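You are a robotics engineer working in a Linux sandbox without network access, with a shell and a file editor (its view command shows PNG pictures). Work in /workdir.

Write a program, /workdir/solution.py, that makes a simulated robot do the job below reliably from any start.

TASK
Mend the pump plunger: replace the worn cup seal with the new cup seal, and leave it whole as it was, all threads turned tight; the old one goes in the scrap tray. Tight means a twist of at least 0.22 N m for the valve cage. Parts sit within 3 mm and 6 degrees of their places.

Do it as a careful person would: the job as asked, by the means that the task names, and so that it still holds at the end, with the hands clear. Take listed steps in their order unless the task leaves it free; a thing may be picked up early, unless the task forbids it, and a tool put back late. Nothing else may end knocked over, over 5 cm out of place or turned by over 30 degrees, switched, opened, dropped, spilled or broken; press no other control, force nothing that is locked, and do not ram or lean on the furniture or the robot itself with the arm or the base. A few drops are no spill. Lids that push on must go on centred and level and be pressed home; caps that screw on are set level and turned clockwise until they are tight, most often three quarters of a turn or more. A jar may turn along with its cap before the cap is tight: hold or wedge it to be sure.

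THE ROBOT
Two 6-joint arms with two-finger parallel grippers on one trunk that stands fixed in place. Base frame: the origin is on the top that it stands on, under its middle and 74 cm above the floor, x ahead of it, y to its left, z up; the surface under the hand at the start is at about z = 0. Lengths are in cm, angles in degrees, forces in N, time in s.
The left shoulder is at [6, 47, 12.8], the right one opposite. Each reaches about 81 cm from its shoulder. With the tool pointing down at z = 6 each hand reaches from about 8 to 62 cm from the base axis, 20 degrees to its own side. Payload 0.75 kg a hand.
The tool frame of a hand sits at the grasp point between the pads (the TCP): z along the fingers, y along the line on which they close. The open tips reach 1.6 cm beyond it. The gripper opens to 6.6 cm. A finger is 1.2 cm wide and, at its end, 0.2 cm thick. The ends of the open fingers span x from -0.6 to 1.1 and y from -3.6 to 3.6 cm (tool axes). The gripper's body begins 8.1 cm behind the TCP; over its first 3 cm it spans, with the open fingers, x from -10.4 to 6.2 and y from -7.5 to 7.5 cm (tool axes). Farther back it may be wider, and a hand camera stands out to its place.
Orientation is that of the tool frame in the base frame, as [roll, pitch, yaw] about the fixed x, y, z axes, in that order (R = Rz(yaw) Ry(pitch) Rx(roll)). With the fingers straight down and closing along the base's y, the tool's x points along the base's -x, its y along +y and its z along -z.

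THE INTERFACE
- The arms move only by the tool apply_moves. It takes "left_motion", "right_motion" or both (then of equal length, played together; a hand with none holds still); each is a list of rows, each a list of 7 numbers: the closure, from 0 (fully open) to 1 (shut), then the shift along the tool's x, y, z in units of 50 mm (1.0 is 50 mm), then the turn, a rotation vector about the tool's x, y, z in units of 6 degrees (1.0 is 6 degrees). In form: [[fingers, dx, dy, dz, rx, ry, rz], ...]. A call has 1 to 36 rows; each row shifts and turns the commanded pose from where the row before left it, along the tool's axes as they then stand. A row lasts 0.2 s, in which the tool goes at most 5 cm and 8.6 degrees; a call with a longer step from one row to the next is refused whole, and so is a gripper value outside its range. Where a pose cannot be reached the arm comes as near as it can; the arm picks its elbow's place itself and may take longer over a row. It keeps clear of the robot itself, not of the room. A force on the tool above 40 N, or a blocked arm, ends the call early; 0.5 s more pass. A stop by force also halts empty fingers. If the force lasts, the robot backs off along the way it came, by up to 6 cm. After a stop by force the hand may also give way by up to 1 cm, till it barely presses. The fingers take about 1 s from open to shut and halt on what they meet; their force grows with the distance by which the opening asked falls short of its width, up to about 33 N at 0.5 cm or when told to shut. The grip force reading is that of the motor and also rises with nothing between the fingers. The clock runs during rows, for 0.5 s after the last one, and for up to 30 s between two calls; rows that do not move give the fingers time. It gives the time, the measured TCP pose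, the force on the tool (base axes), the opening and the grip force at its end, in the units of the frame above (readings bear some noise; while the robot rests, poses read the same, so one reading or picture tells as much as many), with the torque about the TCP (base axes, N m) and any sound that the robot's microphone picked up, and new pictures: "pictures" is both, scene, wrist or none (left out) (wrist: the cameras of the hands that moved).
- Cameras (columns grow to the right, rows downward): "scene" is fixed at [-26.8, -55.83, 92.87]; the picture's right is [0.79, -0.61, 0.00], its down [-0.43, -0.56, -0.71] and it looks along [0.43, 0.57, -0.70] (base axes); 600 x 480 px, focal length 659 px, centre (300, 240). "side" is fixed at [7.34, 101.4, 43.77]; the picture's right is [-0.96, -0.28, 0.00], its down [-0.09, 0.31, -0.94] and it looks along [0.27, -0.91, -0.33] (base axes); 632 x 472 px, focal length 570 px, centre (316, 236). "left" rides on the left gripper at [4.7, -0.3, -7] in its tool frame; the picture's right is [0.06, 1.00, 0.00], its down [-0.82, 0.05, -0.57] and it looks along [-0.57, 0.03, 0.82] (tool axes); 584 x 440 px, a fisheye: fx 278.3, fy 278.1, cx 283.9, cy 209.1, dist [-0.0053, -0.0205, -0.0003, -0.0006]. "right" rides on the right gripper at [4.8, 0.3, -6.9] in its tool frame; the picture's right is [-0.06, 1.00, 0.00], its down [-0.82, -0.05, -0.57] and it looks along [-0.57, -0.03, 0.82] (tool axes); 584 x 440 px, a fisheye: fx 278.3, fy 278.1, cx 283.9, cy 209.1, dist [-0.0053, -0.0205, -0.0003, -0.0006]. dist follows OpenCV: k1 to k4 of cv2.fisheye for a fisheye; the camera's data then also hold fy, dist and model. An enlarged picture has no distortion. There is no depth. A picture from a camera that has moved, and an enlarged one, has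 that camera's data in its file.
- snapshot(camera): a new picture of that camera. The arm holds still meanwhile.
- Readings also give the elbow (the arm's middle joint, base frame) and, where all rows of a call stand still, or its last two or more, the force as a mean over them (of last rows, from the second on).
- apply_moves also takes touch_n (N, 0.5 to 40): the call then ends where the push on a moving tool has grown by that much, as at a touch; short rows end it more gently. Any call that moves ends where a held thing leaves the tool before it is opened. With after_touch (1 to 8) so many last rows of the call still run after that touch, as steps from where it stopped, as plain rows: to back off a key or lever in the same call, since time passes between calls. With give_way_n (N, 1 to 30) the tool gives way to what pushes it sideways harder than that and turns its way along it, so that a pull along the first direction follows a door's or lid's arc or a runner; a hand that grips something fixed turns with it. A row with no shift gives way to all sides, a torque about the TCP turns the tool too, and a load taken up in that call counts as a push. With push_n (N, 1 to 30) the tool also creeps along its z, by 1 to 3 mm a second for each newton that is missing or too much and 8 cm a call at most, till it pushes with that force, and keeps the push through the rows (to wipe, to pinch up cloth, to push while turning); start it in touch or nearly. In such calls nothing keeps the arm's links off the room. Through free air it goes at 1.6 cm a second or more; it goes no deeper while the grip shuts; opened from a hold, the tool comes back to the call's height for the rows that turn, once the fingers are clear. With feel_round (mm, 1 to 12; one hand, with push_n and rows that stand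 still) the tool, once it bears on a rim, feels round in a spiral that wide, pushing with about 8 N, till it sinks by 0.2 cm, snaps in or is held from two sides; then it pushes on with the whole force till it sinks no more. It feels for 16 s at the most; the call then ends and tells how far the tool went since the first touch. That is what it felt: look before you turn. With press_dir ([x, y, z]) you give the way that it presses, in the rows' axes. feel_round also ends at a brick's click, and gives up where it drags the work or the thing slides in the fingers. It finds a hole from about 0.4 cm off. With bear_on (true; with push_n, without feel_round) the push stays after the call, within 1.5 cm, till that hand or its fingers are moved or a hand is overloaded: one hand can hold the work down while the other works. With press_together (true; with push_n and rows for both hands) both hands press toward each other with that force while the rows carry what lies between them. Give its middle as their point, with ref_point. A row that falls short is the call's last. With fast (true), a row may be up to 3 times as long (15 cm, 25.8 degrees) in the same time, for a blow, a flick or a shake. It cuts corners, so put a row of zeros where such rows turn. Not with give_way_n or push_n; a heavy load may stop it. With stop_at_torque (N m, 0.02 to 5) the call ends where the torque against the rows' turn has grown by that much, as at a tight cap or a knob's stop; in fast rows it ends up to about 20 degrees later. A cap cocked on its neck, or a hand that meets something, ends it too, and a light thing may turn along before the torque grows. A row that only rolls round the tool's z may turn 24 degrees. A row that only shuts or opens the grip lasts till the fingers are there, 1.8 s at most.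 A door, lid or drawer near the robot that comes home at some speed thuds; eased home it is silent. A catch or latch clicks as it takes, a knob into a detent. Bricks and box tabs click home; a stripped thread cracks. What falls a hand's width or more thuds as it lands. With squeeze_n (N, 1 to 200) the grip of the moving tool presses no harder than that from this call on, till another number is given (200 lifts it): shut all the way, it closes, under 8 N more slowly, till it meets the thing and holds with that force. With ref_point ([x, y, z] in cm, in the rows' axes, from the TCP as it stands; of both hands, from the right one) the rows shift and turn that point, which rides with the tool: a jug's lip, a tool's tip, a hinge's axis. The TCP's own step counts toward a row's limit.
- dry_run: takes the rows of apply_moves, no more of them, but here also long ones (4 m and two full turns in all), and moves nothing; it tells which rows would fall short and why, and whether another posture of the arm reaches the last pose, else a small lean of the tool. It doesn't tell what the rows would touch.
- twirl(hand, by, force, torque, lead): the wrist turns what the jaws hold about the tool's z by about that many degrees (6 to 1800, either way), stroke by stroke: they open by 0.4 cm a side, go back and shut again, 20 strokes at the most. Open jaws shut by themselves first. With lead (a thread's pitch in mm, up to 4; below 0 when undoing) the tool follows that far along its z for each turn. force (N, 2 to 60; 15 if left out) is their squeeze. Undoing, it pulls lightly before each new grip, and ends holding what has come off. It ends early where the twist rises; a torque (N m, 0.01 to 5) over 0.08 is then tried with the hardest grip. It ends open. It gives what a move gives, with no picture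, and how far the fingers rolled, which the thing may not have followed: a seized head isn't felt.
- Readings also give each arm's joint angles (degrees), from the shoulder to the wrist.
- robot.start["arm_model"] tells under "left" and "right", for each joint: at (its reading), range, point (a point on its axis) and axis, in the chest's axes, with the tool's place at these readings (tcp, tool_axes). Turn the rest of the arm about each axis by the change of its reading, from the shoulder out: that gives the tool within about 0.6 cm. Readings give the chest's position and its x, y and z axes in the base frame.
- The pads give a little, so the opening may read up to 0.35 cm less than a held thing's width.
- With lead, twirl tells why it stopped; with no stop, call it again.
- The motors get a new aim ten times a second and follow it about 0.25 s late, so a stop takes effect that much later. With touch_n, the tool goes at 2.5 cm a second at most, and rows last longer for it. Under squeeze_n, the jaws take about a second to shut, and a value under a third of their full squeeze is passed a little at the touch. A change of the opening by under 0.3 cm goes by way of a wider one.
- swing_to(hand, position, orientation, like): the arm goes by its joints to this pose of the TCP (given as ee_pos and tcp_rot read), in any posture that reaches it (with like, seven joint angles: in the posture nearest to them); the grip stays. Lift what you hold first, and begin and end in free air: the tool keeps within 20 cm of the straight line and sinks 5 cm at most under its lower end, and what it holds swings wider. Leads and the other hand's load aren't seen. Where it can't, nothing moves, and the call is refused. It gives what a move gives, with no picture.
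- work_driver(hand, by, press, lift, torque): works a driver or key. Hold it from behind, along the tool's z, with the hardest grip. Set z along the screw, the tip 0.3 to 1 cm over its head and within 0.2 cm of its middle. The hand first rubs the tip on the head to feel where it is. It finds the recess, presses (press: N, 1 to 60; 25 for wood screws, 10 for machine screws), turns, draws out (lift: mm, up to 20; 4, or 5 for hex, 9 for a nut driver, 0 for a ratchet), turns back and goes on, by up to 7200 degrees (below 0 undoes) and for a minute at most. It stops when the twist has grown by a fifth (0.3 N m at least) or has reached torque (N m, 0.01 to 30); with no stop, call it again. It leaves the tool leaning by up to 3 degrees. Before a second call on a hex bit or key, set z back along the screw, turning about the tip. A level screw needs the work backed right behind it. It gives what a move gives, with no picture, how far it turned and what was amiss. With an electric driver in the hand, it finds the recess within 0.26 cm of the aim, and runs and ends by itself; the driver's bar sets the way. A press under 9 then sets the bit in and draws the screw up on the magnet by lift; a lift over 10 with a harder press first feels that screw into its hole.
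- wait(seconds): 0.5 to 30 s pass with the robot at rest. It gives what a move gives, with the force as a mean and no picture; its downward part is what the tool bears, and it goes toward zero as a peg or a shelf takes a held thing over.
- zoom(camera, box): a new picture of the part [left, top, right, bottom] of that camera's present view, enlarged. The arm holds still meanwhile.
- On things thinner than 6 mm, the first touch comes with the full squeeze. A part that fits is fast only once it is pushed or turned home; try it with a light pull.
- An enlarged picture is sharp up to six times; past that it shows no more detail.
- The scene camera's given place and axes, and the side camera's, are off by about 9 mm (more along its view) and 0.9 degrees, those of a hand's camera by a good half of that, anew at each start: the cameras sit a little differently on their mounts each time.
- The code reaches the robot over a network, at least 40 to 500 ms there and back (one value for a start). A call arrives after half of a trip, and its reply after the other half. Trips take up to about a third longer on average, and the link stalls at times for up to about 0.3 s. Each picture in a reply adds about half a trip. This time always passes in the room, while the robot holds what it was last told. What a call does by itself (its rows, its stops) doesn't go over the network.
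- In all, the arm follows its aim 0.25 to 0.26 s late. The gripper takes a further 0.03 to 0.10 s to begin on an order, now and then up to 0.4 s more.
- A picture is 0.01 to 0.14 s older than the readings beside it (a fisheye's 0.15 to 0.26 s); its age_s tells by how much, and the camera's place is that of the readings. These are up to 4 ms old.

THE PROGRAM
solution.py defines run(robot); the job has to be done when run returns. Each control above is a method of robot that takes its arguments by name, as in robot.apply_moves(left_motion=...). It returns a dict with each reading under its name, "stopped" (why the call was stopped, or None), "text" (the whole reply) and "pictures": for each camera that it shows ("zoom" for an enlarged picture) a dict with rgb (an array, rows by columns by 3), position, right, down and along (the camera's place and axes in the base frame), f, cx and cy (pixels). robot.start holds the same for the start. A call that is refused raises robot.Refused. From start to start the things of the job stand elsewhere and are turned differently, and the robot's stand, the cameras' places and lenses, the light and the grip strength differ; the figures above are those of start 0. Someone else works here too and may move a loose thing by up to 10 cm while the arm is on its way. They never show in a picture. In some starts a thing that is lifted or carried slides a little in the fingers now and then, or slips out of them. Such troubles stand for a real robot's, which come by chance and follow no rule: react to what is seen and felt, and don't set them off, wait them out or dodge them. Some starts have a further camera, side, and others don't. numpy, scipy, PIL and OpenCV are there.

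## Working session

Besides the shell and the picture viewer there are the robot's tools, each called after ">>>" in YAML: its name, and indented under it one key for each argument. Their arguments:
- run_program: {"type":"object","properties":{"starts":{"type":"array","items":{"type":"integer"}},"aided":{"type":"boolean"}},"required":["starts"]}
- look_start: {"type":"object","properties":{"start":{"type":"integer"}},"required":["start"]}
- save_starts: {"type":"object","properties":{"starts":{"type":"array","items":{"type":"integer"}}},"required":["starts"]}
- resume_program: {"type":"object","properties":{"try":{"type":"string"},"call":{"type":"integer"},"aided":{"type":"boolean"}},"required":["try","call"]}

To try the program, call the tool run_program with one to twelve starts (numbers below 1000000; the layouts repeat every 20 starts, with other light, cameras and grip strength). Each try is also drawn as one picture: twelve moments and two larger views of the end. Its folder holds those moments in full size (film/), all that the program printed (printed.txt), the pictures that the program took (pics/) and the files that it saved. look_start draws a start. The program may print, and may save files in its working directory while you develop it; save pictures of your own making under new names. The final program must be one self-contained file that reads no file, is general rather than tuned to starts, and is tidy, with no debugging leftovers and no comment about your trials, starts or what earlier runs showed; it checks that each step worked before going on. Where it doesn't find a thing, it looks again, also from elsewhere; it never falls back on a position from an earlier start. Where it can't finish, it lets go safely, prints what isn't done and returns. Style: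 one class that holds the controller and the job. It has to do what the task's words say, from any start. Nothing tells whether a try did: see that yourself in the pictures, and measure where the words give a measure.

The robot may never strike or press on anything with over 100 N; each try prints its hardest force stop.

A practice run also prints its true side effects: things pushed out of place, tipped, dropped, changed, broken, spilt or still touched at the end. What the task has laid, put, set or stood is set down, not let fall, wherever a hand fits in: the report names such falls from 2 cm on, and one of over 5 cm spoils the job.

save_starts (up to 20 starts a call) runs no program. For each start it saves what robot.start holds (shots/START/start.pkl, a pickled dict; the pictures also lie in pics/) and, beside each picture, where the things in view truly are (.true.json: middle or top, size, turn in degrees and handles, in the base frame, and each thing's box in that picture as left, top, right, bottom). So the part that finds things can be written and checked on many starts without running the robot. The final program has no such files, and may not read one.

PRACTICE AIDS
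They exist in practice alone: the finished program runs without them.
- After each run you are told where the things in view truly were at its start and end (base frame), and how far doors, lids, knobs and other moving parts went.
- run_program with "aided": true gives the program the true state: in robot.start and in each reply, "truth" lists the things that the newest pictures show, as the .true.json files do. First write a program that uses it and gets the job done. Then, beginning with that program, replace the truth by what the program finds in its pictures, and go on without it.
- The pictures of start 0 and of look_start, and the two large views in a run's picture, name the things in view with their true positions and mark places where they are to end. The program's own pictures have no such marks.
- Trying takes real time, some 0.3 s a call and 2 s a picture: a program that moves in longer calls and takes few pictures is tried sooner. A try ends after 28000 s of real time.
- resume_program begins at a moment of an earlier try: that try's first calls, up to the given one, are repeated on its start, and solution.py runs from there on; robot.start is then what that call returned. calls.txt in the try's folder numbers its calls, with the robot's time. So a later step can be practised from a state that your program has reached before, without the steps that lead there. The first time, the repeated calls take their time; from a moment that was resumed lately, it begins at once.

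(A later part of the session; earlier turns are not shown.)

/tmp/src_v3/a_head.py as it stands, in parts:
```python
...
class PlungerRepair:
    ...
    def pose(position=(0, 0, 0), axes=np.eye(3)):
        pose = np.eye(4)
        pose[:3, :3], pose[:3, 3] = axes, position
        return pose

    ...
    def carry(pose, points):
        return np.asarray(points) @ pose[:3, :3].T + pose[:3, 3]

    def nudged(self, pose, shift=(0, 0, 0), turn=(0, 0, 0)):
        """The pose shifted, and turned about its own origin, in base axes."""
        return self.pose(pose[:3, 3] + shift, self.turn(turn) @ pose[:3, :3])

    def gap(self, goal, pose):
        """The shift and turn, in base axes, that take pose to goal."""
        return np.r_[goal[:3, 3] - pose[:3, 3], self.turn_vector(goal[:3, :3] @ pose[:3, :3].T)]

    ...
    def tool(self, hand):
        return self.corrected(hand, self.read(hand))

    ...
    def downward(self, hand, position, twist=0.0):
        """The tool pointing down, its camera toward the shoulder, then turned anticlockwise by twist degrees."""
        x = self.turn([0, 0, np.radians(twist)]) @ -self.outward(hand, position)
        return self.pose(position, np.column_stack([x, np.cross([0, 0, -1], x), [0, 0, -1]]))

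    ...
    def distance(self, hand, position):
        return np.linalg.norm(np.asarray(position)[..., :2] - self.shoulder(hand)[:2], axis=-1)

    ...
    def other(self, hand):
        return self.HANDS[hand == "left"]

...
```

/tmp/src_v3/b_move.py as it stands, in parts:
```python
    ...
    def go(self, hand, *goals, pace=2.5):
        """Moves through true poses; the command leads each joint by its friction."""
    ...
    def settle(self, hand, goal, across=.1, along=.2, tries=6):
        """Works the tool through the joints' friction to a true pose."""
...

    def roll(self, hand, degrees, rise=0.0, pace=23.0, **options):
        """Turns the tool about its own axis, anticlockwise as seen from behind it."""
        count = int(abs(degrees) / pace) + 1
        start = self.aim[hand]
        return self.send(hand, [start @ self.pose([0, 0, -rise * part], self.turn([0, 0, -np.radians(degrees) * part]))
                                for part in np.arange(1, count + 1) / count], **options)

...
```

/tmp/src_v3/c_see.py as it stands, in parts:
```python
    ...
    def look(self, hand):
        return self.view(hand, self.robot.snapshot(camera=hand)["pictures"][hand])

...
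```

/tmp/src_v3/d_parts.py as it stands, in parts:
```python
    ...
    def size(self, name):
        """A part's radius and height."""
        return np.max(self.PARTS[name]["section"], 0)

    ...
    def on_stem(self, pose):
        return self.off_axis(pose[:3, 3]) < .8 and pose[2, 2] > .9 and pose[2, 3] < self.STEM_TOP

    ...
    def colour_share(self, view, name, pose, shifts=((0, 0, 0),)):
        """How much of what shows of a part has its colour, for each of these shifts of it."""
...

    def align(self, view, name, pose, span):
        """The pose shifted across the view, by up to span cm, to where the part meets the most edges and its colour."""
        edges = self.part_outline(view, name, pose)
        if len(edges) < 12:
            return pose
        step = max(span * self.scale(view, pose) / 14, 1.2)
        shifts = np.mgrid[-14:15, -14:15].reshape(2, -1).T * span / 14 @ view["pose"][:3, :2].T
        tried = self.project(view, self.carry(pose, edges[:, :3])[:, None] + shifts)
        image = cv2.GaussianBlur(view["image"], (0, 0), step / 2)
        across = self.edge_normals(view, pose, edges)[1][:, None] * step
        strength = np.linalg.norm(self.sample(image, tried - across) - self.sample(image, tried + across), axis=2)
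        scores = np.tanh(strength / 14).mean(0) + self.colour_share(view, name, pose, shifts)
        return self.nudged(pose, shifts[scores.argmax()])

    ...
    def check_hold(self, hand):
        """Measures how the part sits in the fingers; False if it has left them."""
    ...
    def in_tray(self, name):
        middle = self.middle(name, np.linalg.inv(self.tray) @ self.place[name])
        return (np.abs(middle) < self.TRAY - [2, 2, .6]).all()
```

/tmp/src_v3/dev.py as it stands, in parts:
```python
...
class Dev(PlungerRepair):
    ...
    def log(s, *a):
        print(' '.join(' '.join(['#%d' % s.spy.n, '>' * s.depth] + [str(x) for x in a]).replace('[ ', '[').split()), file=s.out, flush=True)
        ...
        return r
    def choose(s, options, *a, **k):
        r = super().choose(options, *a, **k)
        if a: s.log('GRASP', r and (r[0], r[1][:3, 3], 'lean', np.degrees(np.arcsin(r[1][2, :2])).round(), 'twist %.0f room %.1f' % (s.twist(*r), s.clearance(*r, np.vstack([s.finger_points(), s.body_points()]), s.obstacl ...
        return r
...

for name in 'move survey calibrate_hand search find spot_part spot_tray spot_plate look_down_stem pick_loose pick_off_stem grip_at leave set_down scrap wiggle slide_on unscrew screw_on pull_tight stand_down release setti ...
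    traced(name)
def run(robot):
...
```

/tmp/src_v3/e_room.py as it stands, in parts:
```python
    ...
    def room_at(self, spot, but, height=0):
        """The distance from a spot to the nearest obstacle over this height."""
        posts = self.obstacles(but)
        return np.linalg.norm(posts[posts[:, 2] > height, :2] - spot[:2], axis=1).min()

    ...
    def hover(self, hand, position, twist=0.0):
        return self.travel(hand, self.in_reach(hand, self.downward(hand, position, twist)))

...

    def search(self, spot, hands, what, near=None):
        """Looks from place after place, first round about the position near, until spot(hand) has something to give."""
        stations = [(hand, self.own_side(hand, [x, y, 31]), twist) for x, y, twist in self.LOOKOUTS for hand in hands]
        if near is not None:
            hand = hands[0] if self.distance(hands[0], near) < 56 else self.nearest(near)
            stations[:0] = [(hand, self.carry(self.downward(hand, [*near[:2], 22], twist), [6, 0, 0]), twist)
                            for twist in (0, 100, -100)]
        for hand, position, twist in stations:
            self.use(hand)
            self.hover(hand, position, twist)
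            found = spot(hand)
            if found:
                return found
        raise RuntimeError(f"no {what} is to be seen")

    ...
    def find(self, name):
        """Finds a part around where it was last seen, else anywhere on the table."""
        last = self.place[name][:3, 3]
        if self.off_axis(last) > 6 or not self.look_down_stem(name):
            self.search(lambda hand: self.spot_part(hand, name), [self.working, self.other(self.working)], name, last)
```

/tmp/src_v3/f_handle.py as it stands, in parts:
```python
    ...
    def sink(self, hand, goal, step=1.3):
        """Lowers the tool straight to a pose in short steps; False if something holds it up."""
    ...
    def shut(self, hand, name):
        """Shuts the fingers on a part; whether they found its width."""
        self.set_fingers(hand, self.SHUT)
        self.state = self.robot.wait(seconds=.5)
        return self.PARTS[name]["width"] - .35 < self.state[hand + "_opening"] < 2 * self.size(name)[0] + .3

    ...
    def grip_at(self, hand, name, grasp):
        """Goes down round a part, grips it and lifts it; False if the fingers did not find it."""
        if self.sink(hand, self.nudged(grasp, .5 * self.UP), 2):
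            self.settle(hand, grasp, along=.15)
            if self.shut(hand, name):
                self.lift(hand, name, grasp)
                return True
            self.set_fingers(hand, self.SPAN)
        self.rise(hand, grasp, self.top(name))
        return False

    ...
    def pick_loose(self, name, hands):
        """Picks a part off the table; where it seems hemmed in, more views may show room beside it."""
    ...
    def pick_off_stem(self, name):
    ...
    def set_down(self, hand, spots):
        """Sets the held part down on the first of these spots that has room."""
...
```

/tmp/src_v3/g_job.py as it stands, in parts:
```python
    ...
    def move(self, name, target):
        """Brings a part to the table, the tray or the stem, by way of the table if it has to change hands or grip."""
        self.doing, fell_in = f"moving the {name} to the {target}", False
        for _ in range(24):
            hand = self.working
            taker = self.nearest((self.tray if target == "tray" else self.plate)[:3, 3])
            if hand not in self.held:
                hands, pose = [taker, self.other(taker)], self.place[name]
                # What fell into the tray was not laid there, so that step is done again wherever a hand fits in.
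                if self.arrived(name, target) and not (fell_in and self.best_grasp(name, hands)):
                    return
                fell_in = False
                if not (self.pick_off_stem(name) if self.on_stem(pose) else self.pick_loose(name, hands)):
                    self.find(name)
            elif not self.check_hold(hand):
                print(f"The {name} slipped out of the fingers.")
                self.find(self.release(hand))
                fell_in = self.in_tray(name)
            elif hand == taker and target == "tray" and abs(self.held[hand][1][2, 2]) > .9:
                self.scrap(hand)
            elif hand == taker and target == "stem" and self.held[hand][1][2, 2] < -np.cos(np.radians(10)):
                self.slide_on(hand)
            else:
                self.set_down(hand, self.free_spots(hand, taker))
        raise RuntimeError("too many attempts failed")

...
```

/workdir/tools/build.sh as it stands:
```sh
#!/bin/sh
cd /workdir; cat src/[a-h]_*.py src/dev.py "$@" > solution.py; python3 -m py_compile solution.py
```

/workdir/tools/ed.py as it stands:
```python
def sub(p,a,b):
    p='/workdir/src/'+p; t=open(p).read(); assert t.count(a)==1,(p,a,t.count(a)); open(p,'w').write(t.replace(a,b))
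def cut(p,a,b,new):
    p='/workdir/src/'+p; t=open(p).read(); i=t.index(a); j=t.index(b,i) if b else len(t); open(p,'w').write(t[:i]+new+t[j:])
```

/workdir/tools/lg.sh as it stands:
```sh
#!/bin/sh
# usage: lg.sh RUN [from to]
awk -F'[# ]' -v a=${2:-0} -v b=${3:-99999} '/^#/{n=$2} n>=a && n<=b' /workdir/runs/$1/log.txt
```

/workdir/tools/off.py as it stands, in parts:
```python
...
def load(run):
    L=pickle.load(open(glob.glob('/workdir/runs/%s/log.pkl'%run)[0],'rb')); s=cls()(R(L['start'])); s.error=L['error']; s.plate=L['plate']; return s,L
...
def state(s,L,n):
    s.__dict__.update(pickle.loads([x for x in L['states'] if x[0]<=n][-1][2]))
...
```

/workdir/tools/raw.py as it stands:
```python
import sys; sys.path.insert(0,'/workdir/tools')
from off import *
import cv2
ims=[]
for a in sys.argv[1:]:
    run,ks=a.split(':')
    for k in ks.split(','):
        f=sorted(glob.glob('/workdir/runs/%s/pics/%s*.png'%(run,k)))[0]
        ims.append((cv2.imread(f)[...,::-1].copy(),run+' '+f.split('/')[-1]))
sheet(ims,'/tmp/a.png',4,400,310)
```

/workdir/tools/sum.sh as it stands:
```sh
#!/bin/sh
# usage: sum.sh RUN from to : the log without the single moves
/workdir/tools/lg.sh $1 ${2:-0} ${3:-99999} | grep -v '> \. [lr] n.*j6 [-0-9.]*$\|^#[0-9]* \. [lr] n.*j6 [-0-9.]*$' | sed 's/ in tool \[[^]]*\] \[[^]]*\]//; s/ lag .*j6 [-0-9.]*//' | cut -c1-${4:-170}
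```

```bash
cd /workdir && d=runs/019_start55; grep -n "zoom\|snapshot" $d/calls.txt | awk '{print NR, $0}' | sed -n 30,125p | awk '{printf "%s=%s ", $1, $2}'; echo; ls $d/pics | grep png | sed -n 1,8p; ls $d/pics | wc -l; ls $d/film
```

```text
30=92:92 31=95:95 32=103:103 33=107:107 34=113:113 35=116:116 36=129:129 37=133:133 38=138:138 39=141:141 40=151:151 41=155:155 42=160:160 43=163:163 44=176:176 45=179:179 46=182:182 47=187:187 48=192:192 49=201:201 50=205:205 51=210:210 52=215:215 53=223:223 54=226:226 55=238:238 56=242:242 57=251:251 58=254:254 59=267:267 60=271:271 61=279:279 62=282:282 63=294:294 64=298:298 65=308:308 66=309:309 67=312:312 68=318:318 69=321:321 70=329:329 71=333:333 72=335:335 73=336:336 74=337:337 75=338:338 76=341:341 77=348:348 78=352:352 79=358:358 80=362:362 81=371:371 82=375:375 83=380:380 84=384:384 85=391:391 86=394:394 87=403:403 88=406:406 89=455:455 
000_left.png
000_right.png
000_scene.png
000_side.png
004_right.png
006_zoom.png
007_right.png
008_zoom.png
186
00_0s.png
01_37s.png
02_62s.png
03_102s.png
04_150s.png
05_208s.png
06_258s.png
07_365s.png
08_504s.png
09_676s.png
10_751s.png
11_835s.png
```

```bash
cd /workdir && ls runs/019_start55/pics | grep png | sed -n 30,80p | tr '\n' ' '; python3 tools/raw.py 019_start55:092,107,113,294,298,308,312,335
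```

```text
058_zoom.png 063_zoom.png 104_zoom.png 109_zoom.png 114_zoom.png 118_zoom.png 127_zoom.png 132_zoom.png 139_zoom.png 143_zoom.png 157_zoom.png 162_zoom.png 168_zoom.png 171_zoom.png 182_zoom.png 187_zoom.png 192_zoom.png 196_zoom.png 210_zoom.png 214_right.png 217_zoom.png 222_zoom.png 228_zoom.png 238_zoom.png 242_zoom.png 247_zoom.png 253_zoom.png 261_zoom.png 265_zoom.png 278_zoom.png 282_zoom.png 292_zoom.png 295_zoom.png 309_zoom.png 313_zoom.png 321_zoom.png 325_zoom.png 337_zoom.png 342_zoom.png 352_right.png 353_zoom.png 356_zoom.png 363_zoom.png 366_zoom.png 374_zoom.png 379_zoom.png 381_right.png 382_zoom.png 383_zoom.png 385_zoom.png 388_zoom.png Traceback (most recent call last):
  File "/workdir/tools/raw.py", line 8, in <module>
    f=sorted(glob.glob('/workdir/runs/%s/pics/%s*.png'%(run,k)))[0]
      ~~~~~~~~~~~~~~~~~~~~~~~~~~~~~~~~~~~~~~~~~~~~~~~~~~~~~~~~~~^^^
IndexError: list index out of range
```

View /tmp/a.png

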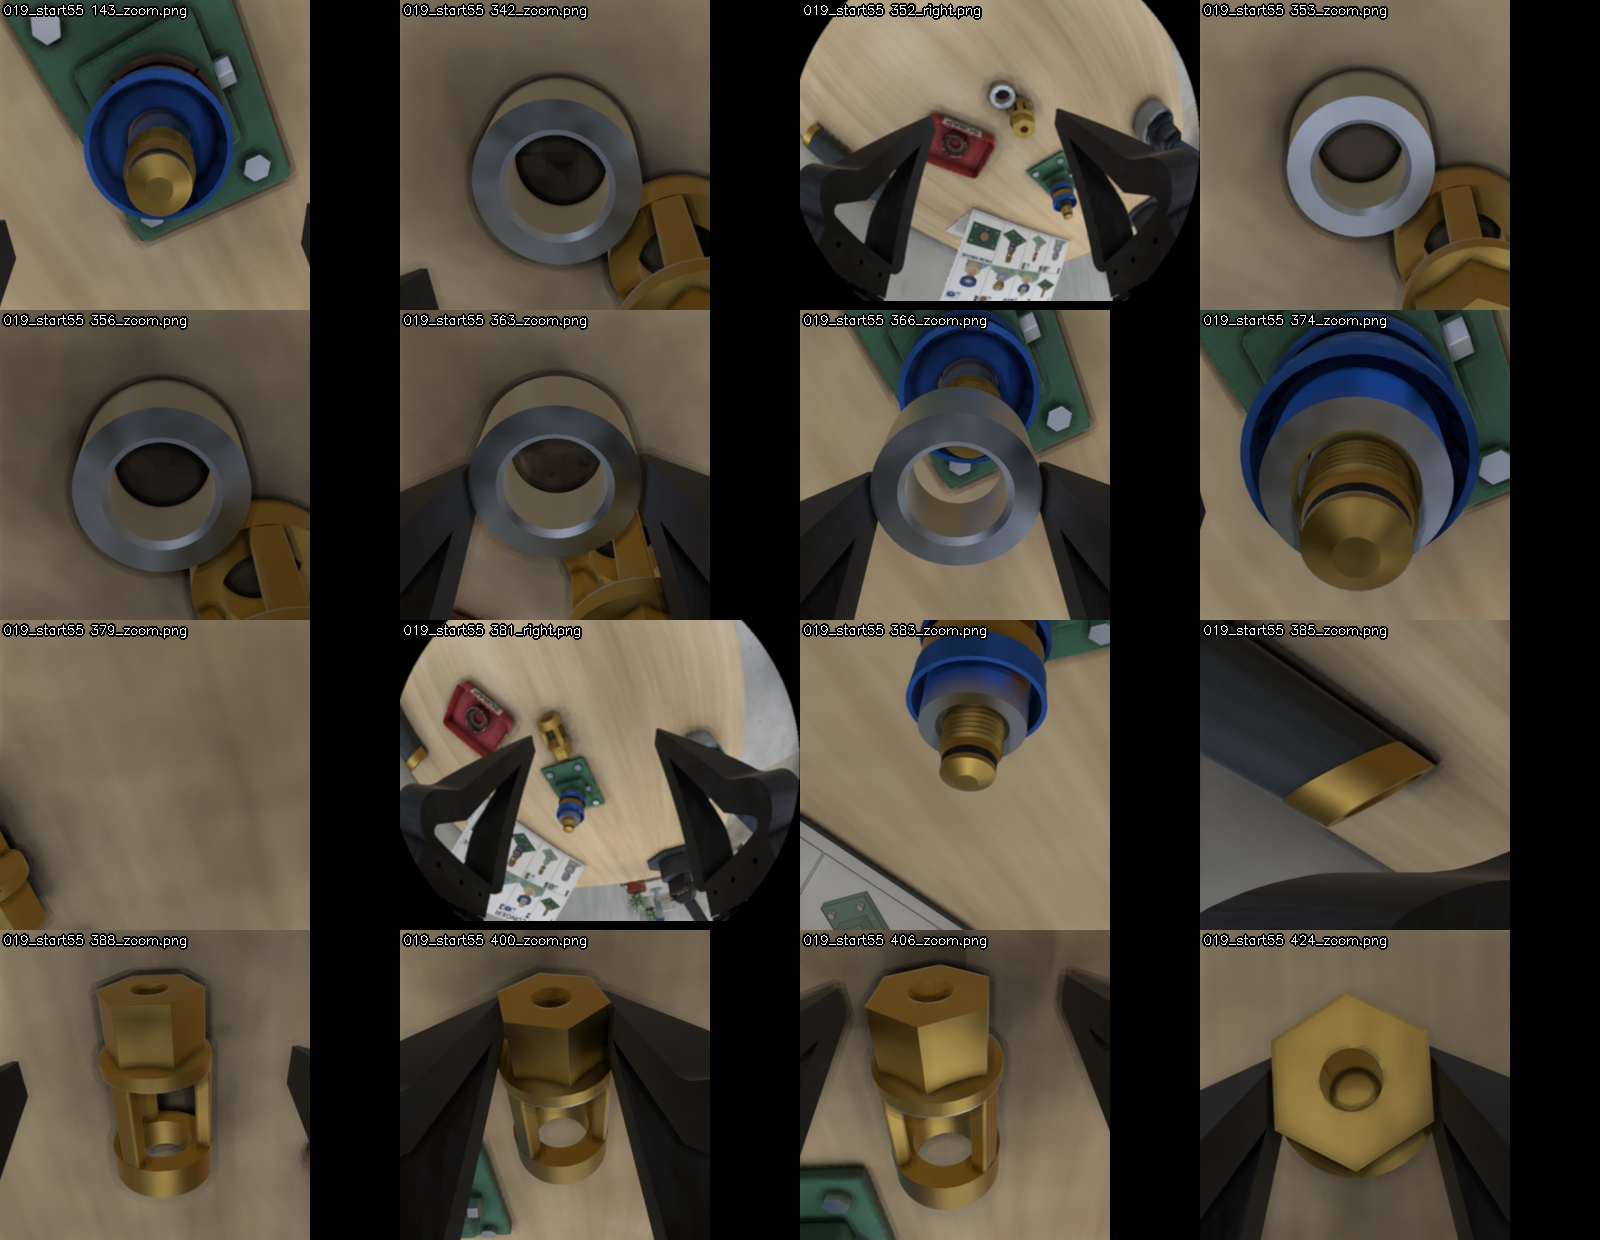

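```bash
cd /workdir && python3 - <<'E'
import json,glob
for k in ['109','114','118','127','132','139','143','337','342','353','356','379']:
    f=glob.glob('runs/019_start55/pics/%s*.json'%k)[0]
    j=json.load(open(f))
    import numpy as np
    p=np.array(j['position']);a=np.array(j['along'])
    print(k,p.round(1),a.round(2),(p-a*(p[2]-1)/a[2]).round(1), j.get('cx'),j.get('cy'))
E
python3 tools/raw.py 019_start55:114,132,139,214,342,379,352,381
```

```text
109 [ 14.6 -17.4  15.7] [ 0.19  0.54 -0.82] [18.  -7.6  1. ] 294.6 417.1
114 [ 14.5 -17.4  13.9] [ 0.19  0.55 -0.82] [17.5 -8.7  1. ] 294.8 413.6
118 [23.5 -4.  23.1] [ 0.26  0.52 -0.81] [30.6 10.1  1. ] 310.9 540.4
127 [23.8 -3.9 23. ] [ 0.27  0.51 -0.82] [30.9  9.8  1. ] 298.3 421.2
132 [ 20.5 -26.6  11.5] [ 0.36  0.47 -0.81] [ 25.1 -20.5   1. ] 300.2 419.1
139 [ 20.5 -26.4   9.7] [ 0.35  0.47 -0.81] [ 24.3 -21.3   1. ] 308.5 429.3
143 [23.6 -4.  22.9] [ 0.27  0.52 -0.81] [30.9  9.9  1. ] 295.1 540.8
337 [23.9 -3.8 16.1] [ 0.25  0.51 -0.83] [28.4  5.5  1. ] 291.5 394.4
342 [ 19.9 -25.5  13.2] [ 0.42  0.46 -0.78] [ 26.5 -18.3   1. ] 385.5 654.4
353 [ 17.3 -32.2  29.1] [ 0.39  0.44 -0.81] [ 30.8 -16.9   1. ] 203.5 820.7
356 [ 20.8 -27.2  12.3] [ 0.31  0.5  -0.81] [ 25.1 -20.3   1. ] 308.3 532.5
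379 [ 14.6 -17.2  17.2] [ 0.19  0.54 -0.82] [18.4 -6.4  1. ] 293.4 570.5
```

View /tmp/a.png

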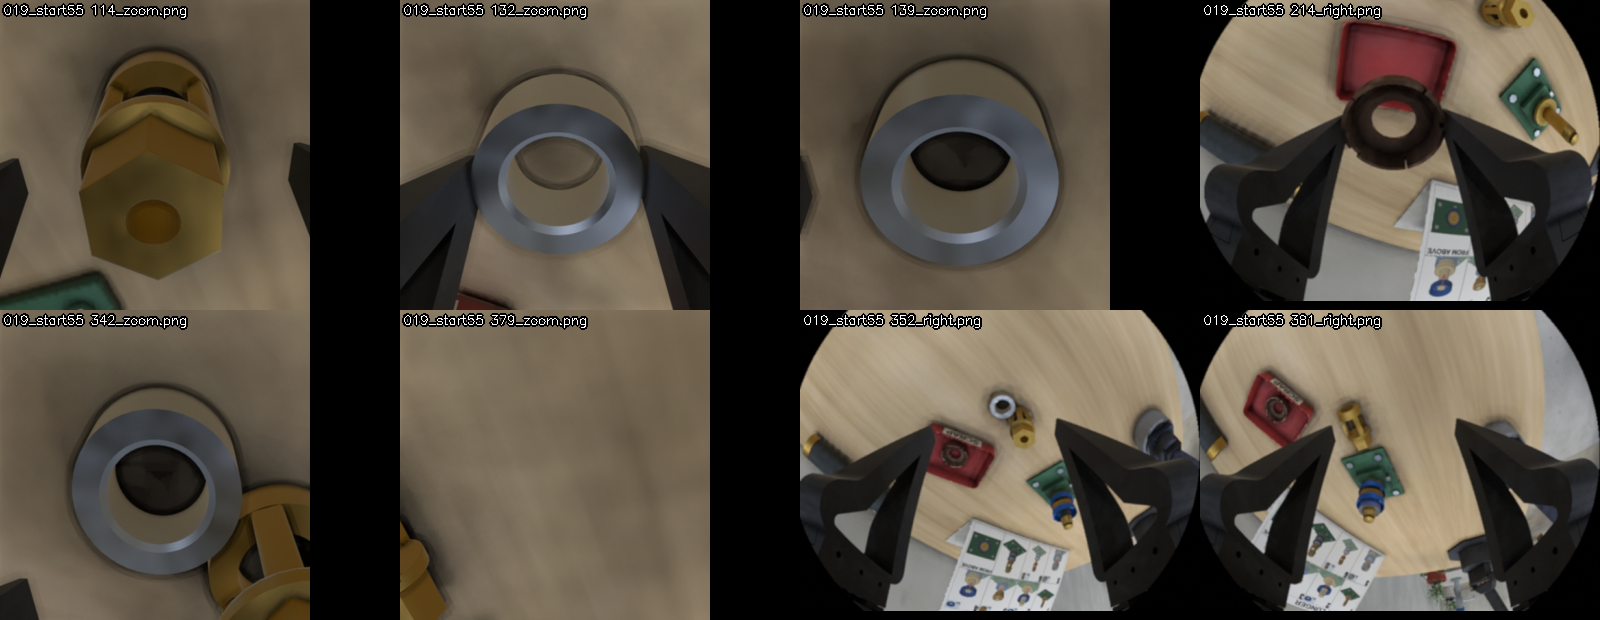

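```bash
cd /workdir && cat tools/ed.py && grep -n "settle(" src/[a-h]_*.py && grep -h "TEXT" runs/01[2-7]*/log.txt runs/020*/log.txt | sed 's/.*TEXT//' | cut -c1-50 | sed 's/[0-9.]\+/N/g' | sort | uniq -c | sort -rn | head
```

```text
def sub(p,a,b):
    p='/workdir/src/'+p; t=open(p).read(); assert t.count(a)==1,(p,a,t.count(a)); open(p,'w').write(t.replace(a,b))
def cut(p,a,b,new):
    p='/workdir/src/'+p; t=open(p).read(); i=t.index(a); j=t.index(b,i) if b else len(t); open(p,'w').write(t[:i]+new+t[j:])
src/b_move.py:63:    def settle(self, hand, goal, across=.1, along=.2, tries=6):
src/f_handle.py:128:            self.settle(hand, grasp, along=.15)
src/f_handle.py:152:        self.settle(hand, self.nudged(grasp, above - .7 * self.UP), .35, 1)
src/f_handle.py:211:        self.settle(hand, self.resting(hand, foot + (self.STEM_TOP + .3) * self.UP), .07, .3)
src/g_job.py:13:        self.settle(hand, grasp, .15, .25)
     61  heard: thud
      3  heard: thud, thud
```

```bash
cd /workdir/tools && python3 - <<'E'
from ed import *
cut('b_move.py','    def settle(','    def roll(','''    def settle(self, hand, goal, across=.1, along=.2):
        """Works the tool through the joints' friction to a true pose; False if something stopped it."""
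        for _ in range(6):
            lack = self.gap(goal, self.tool(hand))
            if np.hypot(*lack[:2]) < across and abs(lack[2]) < along and np.degrees(np.linalg.norm(lack[3:])) < 1.2:
                break
            if not self.go(hand, goal, pace=1.0) and self.state["stopped"]:
                return False
        return True

''')
sub('f_handle.py','''        if self.sink(hand, self.nudged(grasp, .5 * self.UP), 2):
            self.settle(hand, grasp, along=.15)
''','''        if self.sink(hand, self.nudged(grasp, .5 * self.UP), 2) and self.settle(hand, grasp, along=.15):
''')
sub('g_job.py','''        self.settle(hand, grasp, .15, .25)
        return self.shut(hand, self.CAGE)
''','''        return self.settle(hand, grasp, .15, .25) and self.shut(hand, self.CAGE)
''')
sub('g_job.py','''                hands, pose = [taker, self.other(taker)], self.place[name]
''','''                hands = [taker, self.other(taker)]
''')
sub('g_job.py','''                fell_in = False
                if not (self.pick_off_stem(name) if self.on_stem(pose) else self.pick_loose(name, hands)):
''','''                fell_in = False
                self.review()
                if not (self.pick_off_stem(name) if self.on_stem(self.place[name]) else self.pick_loose(name, hands)):
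''')
sub('e_room.py','''    def search(self, spot, hands, what, near=None):''','''    def overlook(self, hand, position, twist=0.0):
        """Where the hand hovers to see a position and the ground round it."""
        return self.carry(self.downward(hand, [*position[:2], 22], twist), [6, 0, 0])

    def search(self, spot, hands, what, near=None):''')
sub('e_room.py','''            stations[:0] = [(hand, self.carry(self.downward(hand, [*near[:2], 22], twist), [6, 0, 0]), twist)
                            for twist in (0, 100, -100)]
''','''            stations[:0] = [(hand, self.overlook(hand, near, twist), twist) for twist in (0, 100, -100)]
''')
open('/workdir/src/e_room.py','a').write('''
    def review(self):
        """Looks whether the loose parts about the working hand still lie as noted, and finds those that were moved."""
        view = self.look(self.working)
        loose = {name: self.distance(self.working, pose[:3, 3]) for name, pose in self.place.items()
                 if not (self.on_stem(pose) or self.in_tray(name))}
        for name in sorted(loose, key=loose.get):
            if loose[name] < 58 and not self.shows(view, name):
                self.hover(self.working, self.overlook(self.working, self.place[name][:3, 3]))
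                view = self.look(self.working)
                if not self.shows(view, name):
                    print(f"The {name} does not show where it lay.")
                    self.find(name)
''')
sub('d_parts.py','''    def align(self''','''    def shows(self, view, name):
        return self.colour_share(view, name, self.place[name])[0] > .6 * self.PARTS[name]["tinted"]

    def align(self''')
sub('dev.py',"    def choose(s,","""    def shows(s, view, name):
        r = super().shows(view, name); s.log('SHOWS', name, r, '%.2f' % (s.colour_share(view, name, s.place[name])[0] / s.PARTS[name]['tinted'])); return r
    def choose(s,""")
sub('dev.py',"'move survey","'review move survey")
E
cat > /workdir/src/shift.py <<'E'


def experiment(s):
    """Practice: one parked part is put next to another, while the controller keeps its old note of it."""
    rng = np.random.default_rng(int(abs(s.state['left_ee_pos'][0]) * 1000) + 1)
    plain = s.move
    when = rng.choice([3, 4]); count = [0]

    def move(name, target):
        plain(name, target)
        count[0] += 1
        if count[0] == when and target != 'stem' or (target == 'tray' and count[0] < when):
            count[0] = 99
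            hand = s.working
            loose = [n for n, p in s.place.items() if not s.on_stem(p) and not s.in_tray(n) and s.distance(hand, p[:3, 3]) < 54]
            who = s.CAGE if rng.random() < .6 else rng.choice(loose)
            others = sorted([n for n in loose if n != who], key=lambda n: np.linalg.norm((s.place[n] - s.place[who])[:2, 3]))
            old = s.place[who]
            if not others or not s.pick_loose(who, [hand]): return
            s.check_hold(hand)
            c = s.place[others[0]][:3, 3] * [1, 1, 0]
            r = s.size(who)[0] + s.size(others[0])[0] + rng.uniform(.4, 1.5)
            spots = [c + r * np.array([np.cos(a), np.sin(a), 0]) for a in rng.uniform(0, 6.28, 20)]
            spots = [p for p in spots if s.room_at(p, others[0]) > 3.2]
            s.set_down(hand, spots)
            s.log('SHIFTED', who, 'from', old[:3, 3], 'to', s.place[who][:3, 3], 'beside', others[0], c)
            s.hover(hand, s.tool(hand)[:3, 3] * [1, 1, 0] + [0, 0, 14])
            s.place[who] = old
    s.move = move
    s.run()
E
cd /workdir && tools/build.sh src/shift.py && echo ok
```

```text
ok
```

>>> run_program:
  starts: [0,3,5,8,11,15]
  aided: true

```text
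start 0: the program ran to its end; ended at 795 s after 458 calls; force stops 0; side effects: none; picture: runs/021_start0/film.png
truly, at the start (base frame, cm): cup seal middle [21.4, 27.6, 0.7], turned 76.0 degrees; seal spacer middle [30.5, 5.0, 5.5], turned -90.0 degrees; cup seal middle [30.5, 5.0, 7.5], turned -90.0 degrees; pressure ring middle [30.5, 5.0, 8.2], turned -90.0 degrees; valve cage middle [30.5, 5.0, 12.7], turned -90.0 degrees; worn cup seal middle [30.5, 5.0, 4.5], turned -90.0 degrees; scrap top [19.2, -11.8, 0.4], turned -83.0 degrees
truly, at the end (base frame, cm): cup seal middle [30.5, 4.9, 4.5], turned 46.0 degrees; seal spacer middle [30.5, 4.9, 5.5], turned -87.0 degrees; cup seal middle [30.5, 4.9, 7.5], turned -90.0 degrees; pressure ring middle [30.5, 5.0, 8.2], turned -88.0 degrees; valve cage middle [30.5, 5.0, 12.7], turned 135.0 degrees; worn cup seal middle [19.4, -11.8, 1.1], turned -138.0 degrees; scrap top [19.2, -11.8, 0.4], turned -83.0 degrees; scrap tray middle [19.2, -11.8, 1.4], turned -83.0 degrees
The valve cage does not show where it lay.
The valve cage stands against a twist of 0.46 N m, as read at the wrist.
The plunger is whole and tight with its new seal; the worn one lies in the scrap tray.

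start 3: the program ran to its end; ended at 759 s after 463 calls; force stops 0; side effects: none; picture: runs/021_start3/film.png
truly, at the start (base frame, cm): cup seal middle [21.5, 25.5, 0.7], turned 168.0 degrees; seal spacer middle [30.5, 5.0, 5.5], turned -90.0 degrees; cup seal middle [30.5, 5.0, 7.5], turned -90.0 degrees; pressure ring middle [30.5, 5.0, 8.2], turned -90.0 degrees; valve cage middle [30.5, 5.0, 12.7], turned -90.0 degrees; worn cup seal middle [30.5, 5.0, 4.5], turned -90.0 degrees; scrap top [25.8, -19.2, 0.4], turned -84.0 degrees; pump plunger leaflet middle [58.9, 25.6, 13.3], turned -110.0 degrees; scrap tray middle [25.8, -19.2, 1.4], turned -84.0 degrees
truly, at the end (base frame, cm): cup seal middle [30.5, 5.1, 4.5], turned 158.0 degrees; seal spacer middle [30.5, 5.1, 5.5], turned -90.0 degrees; cup seal middle [30.6, 5.0, 7.5], turned -88.0 degrees; pressure ring middle [30.6, 5.0, 8.2], turned -91.0 degrees; valve cage middle [30.5, 5.0, 12.7], turned 133.0 degrees; worn cup seal middle [25.8, -19.2, 1.1], turned -155.0 degrees; scrap top [25.9, -19.2, 0.4], turned -84.0 degrees; scrap tray middle [25.9, -19.2, 1.4], turned -84.0 degrees
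The sound seal does not show where it lay.
The valve cage stands against a twist of 0.45 N m, as read at the wrist.
The plunger is whole and tight with its new seal; the worn one lies in the scrap tray.

start 5: the program ran to its end; ended at 607 s after 416 calls; force stops 0; side effects: none; picture: runs/021_start5/film.png
truly, at the start (base frame, cm): cup seal middle [41.6, -3.8, 0.7], turned 123.0 degrees; seal spacer middle [30.5, -5.0, 5.5], turned -90.0 degrees; cup seal middle [30.5, -5.0, 7.5], turned -90.0 degrees; pressure ring middle [30.5, -5.0, 8.2], turned -90.0 degrees; valve cage middle [30.5, -5.0, 12.7], turned -90.0 degrees; worn cup seal middle [30.5, -5.0, 4.5], turned -90.0 degrees; scrap top [40.6, -22.3, 0.4], turned -51.0 degrees; scrap tray middle [40.6, -22.3, 1.4], turned -51.0 degrees; pump plunger leaflet middle [56.2, 29.1, 13.3], turned -109.0 degrees
truly, at the end (base frame, cm): cup seal middle [30.4, -5.0, 4.5], turned 135.0 degrees; seal spacer middle [30.4, -5.0, 5.5], turned -93.0 degrees; cup seal middle [30.5, -5.0, 7.5], turned -93.0 degrees; pressure ring middle [30.5, -4.9, 8.2], turned -92.0 degrees; valve cage middle [30.5, -5.0, 12.7], turned 117.0 degrees; worn cup seal middle [40.4, -22.1, 1.1], turned -115.0 degrees; scrap top [40.5, -22.1, 0.4], turned -51.0 degrees; scrap tray middle [40.5, -22.1, 1.4], turned -51.0 degrees; pump plunger leaflet middle [56.2, 29.1, 13.3], turned -109.0 degrees
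The valve cage does not show where it lay.
The valve cage stands against a twist of 0.43 N m, as read at the wrist.
The plunger is whole and tight with its new seal; the worn one lies in the scrap tray.

start 8: the program ran to its end; ended at 708 s after 436 calls; force stops 0; side effects: none; picture: runs/021_start8/film.png
truly, at the start (base frame, cm): cup seal middle [20.6, 25.4, 0.7], turned 53.0 degrees; seal spacer middle [25.5, -5.0, 5.5], turned -90.0 degrees; cup seal middle [25.5, -5.0, 7.5], turned -90.0 degrees; pressure ring middle [25.5, -5.0, 8.2], turned -90.0 degrees; valve cage middle [25.5, -5.0, 12.7], turned -90.0 degrees; worn cup seal middle [25.5, -5.0, 4.5], turned -90.0 degrees; scrap top [31.6, -22.8, 0.4], turned -121.0 degrees; scrap tray middle [31.6, -22.8, 1.4], turned -121.0 degrees; pump plunger leaflet middle [47.0, 31.3, 13.3], turned -104.0 degrees
truly, at the end (base frame, cm): cup seal middle [25.6, -5.0, 4.5], turned 31.0 degrees; seal spacer middle [25.6, -5.0, 5.5], turned -95.0 degrees; cup seal middle [25.5, -5.1, 7.5], turned -87.0 degrees; pressure ring middle [25.6, -5.0, 8.2], turned -86.0 degrees; valve cage middle [25.5, -5.0, 12.7], turned 123.0 degrees; worn cup seal middle [31.4, -22.9, 1.1], turned -156.0 degrees; scrap top [31.6, -22.8, 0.4], turned -121.0 degrees; pump plunger leaflet middle [47.0, 31.3, 13.3], turned -104.0 degrees; scrap tray middle [31.6, -22.8, 1.4], turned -121.0 degrees
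The spacer does not show where it lay.
The valve cage stands against a twist of 0.43 N m, as read at the wrist.
The plunger is whole and tight with its new seal; the worn one lies in the scrap tray.

start 11: the program ran to its end; ended at 818 s after 455 calls; force stops 0; side effects: none; picture: runs/021_start11/film.png
truly, at the start (base frame, cm): cup seal middle [18.1, 11.7, 0.7], turned -177.0 degrees; seal spacer middle [20.5, -5.0, 5.5], turned -90.0 degrees; cup seal middle [20.5, -5.0, 7.5], turned -90.0 degrees; pressure ring middle [20.5, -5.0, 8.2], turned -90.0 degrees; valve cage middle [20.5, -5.0, 12.7], turned -90.0 degrees; worn cup seal middle [20.5, -5.0, 4.5], turned -90.0 degrees; scrap top [27.2, -23.2, 0.4], turned -101.0 degrees; scrap tray middle [27.2, -23.2, 1.4], turned -101.0 degrees; pump plunger leaflet middle [43.0, 20.3, 13.3], turned -94.0 degrees
truly, at the end (base frame, cm): cup seal middle [20.5, -5.0, 4.5], turned 136.0 degrees; seal spacer middle [20.5, -4.9, 5.5], turned -50.0 degrees; cup seal middle [20.5, -5.0, 7.5], turned -89.0 degrees; pressure ring middle [20.5, -4.9, 8.2], turned -137.0 degrees; valve cage middle [20.5, -5.0, 12.7], turned 145.0 degrees; worn cup seal middle [27.3, -23.1, 1.1], turned -172.0 degrees; scrap top [27.2, -23.2, 0.4], turned -101.0 degrees; scrap tray middle [27.2, -23.2, 1.4], turned -101.0 degrees; pump plunger leaflet middle [43.0, 20.3, 13.3], turned -94.0 degrees
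The pressure ring does not show where it lay.
The valve cage stands against a twist of 0.48 N m, as read at the wrist.
The plunger is whole and tight with its new seal; the worn one lies in the scrap tray.

start 15: the program ran to its end; ended at 685 s after 468 calls; force stops 0; side effects: none; picture: runs/021_start15/film.png
truly, at the start (base frame, cm): cup seal middle [26.5, 24.6, 0.7], turned 20.0 degrees; seal spacer middle [25.5, 0.0, 5.5], turned -90.0 degrees; cup seal middle [25.5, 0.0, 7.5], turned -90.0 degrees; pressure ring middle [25.5, 0.0, 8.2], turned -90.0 degrees; valve cage middle [25.5, 0.0, 12.7], turned -90.0 degrees; worn cup seal middle [25.5, 0.0, 4.5], turned -90.0 degrees; scrap top [36.3, -21.1, 0.4], turned -65.0 degrees; scrap tray middle [36.3, -21.1, 1.4], turned -65.0 degrees; pump plunger leaflet middle [52.3, 19.2, 13.3], turned -75.0 degrees
truly, at the end (base frame, cm): cup seal middle [25.5, 0.0, 4.5], turned -24.0 degrees; seal spacer middle [25.5, 0.0, 5.5], turned -82.0 degrees; cup seal middle [25.5, 0.0, 7.5], turned -92.0 degrees; pressure ring middle [25.5, 0.0, 8.2], turned -98.0 degrees; valve cage middle [25.5, 0.0, 12.7], turned 140.0 degrees; worn cup seal middle [35.9, -20.7, 1.1], turned -116.0 degrees; scrap top [36.2, -20.6, 0.4], turned -65.0 degrees; scrap tray middle [36.2, -20.6, 1.4], turned -65.0 degrees; pump plunger leaflet middle [52.3, 19.2, 13.3], turned -75.0 degrees
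The sound seal does not show where it lay.
The valve cage stands against a twist of 0.54 N m, as read at the wrist.
The plunger is whole and tight with its new seal; the worn one lies in the scrap tray.
```

```bash
cd /workdir && grep -h SHIFTED runs/021*/log.txt; grep -h SHOWS runs/021*/log.txt | awk '{v=$NF; n=$(NF-2); b=(v<.1)?"0":(v<.6)?"<.6":(v<.9)?"<.9":"hi"; c[n" "b]++} END{for(k in c) print k, c[k]}' | sort; grep -c BAD runs/021*/log.txt; grep -h "BAD" runs/021*/log.txt | cut -c1-200; for r in runs/021*; do echo $r $(grep -c "FIND" $r/log.txt) $(grep -c "= grip_at\|= pick_loose" $r/log.txt) $(grep -c WIGGLE $r/log.txt); done; tools/sum.sh 021_start0 | grep -A22 SHIFTED
```

```text
#162 SHIFTED valve cage from [31.07 20.94 0.04] to [26.58 25.33 0.04] beside new seal [22.13 27.59 0. ]
#192 SHIFTED pressure ring from [40.02 -13.98 -0.03] to [36.6 -13.05 0. ] beside spacer [32. -11.9 0. ]
#163 SHIFTED sound seal from [37.83 -6.68 0.19] to [22.24 -17.57 0.1 ] beside pressure ring [23.13 -22.79 0. ]
#190 SHIFTED sound seal from [34.97 30.04 -0.09] to [36.01 18.61 -0.06] beside pressure ring [30.98 21.08 -0. ]
#183 SHIFTED valve cage from [16.07 -12.92 -0.11] to [27.59 -16.21 0.03] beside pressure ring [25.17 -19.8 0. ]
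#186 SHIFTED spacer from [46.04 -19.06 -0.05] to [40.45 -5.81 0.03] beside pressure ring [39.95 -10.92 0. ]
cage 0 28
cage hi 52
ring 0 12
ring <.6 3
ring hi 41
seal 0 21
seal <.6 2
seal hi 53
spacer 0 10
spacer hi 17
runs/021_start0/log.txt:0
runs/021_start11/log.txt:0
runs/021_start15/log.txt:0
runs/021_start3/log.txt:0
runs/021_start5/log.txt:1
runs/021_start8/log.txt:0
#192 >>>>> FIT valve cage [26.98 -13.93 2.79] tilt 70 in tool [-7.88 -10.9 19.26] [30. -45.] score 0.55 share 0.55/465 | err [1.68 -0.37 0.36] true tilt 0 BAD
runs/021_start0 1 0 0
runs/021_start11 1 0 0
runs/021_start15 1 0 1
runs/021_start3 1 0 0
runs/021_start5 1 0 0
runs/021_start8 1 0 0
#162 SHIFTED valve cage from [31.07 20.94 0.04] to [26.58 25.33 0.04] beside new seal [22.13 27.59 0. ]
#163 MOVE spacer table
#163 > REVIEW
#164 >> SHOWS new seal True 1.38
#164 >> SHOWS pressure ring True 1.75
#164 >> SHOWS valve cage False 0.07
#166 >> SHOWS valve cage False 0.00
#166 >> FIND valve cage
#166 >>> SEARCH valve cage
#167 >>>> SPOT_PART left valve cage
#168 >>>>> SPOT_TRAY
#168 >>>>> = spot_tray False
#169 >>>>> FIT valve cage [26.61 25.26 0.09] tilt 0 score 0.90 share 0.90/141 | err [0.01 0.02 -0.07] true tilt 0
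#169 >> SHOWS sound seal True 1.26
#169 > PICK_OFF_STEM spacer
#169 >> LOOK_DOWN_STEM spacer
#171 >>> FIT spacer [30.83 4.92 4.56] tilt 1 score 0.98 share 0.98/1 | err [0.02 0.07 0.24] true tilt 0
#171 >> GRIP_AT left spacer [30.97 4.6 7.32]
#181 > FIT spacer [30.78 5.08 13.03] tilt 1 score 0.96 share 0.96/1 | err [0.07 0.1 0.01] true tilt 0
#182 > SET_DOWN left
#182 >> SETTING left
#182 >> = setting [39.33 24.79 2.86]
#185 >> FIT spacer [39.21 24.94 1.49] tilt 1 score 1.00 share 1.00/1 | err [-0.13 0.06 -0.02] true tilt 1
```

```bash
cd /workdir && grep -c "thud" runs/021*/log.txt; grep -h "thud" runs/021*/log.txt | cut -c1-160 | head; tools/lg.sh 021_start11 | grep -B12 -A10 WIGGLE | cut -c1-175; sed -i 's/rng.random() < .6/rng.random() < .85/; s/1000) + 1)/1000) + 2)/' src/shift.py && tools/build.sh src/shift.py
```

```text
runs/021_start0/log.txt:0
runs/021_start11/log.txt:0
runs/021_start15/log.txt:0
runs/021_start3/log.txt:0
runs/021_start5/log.txt:0
runs/021_start8/log.txt:0
```

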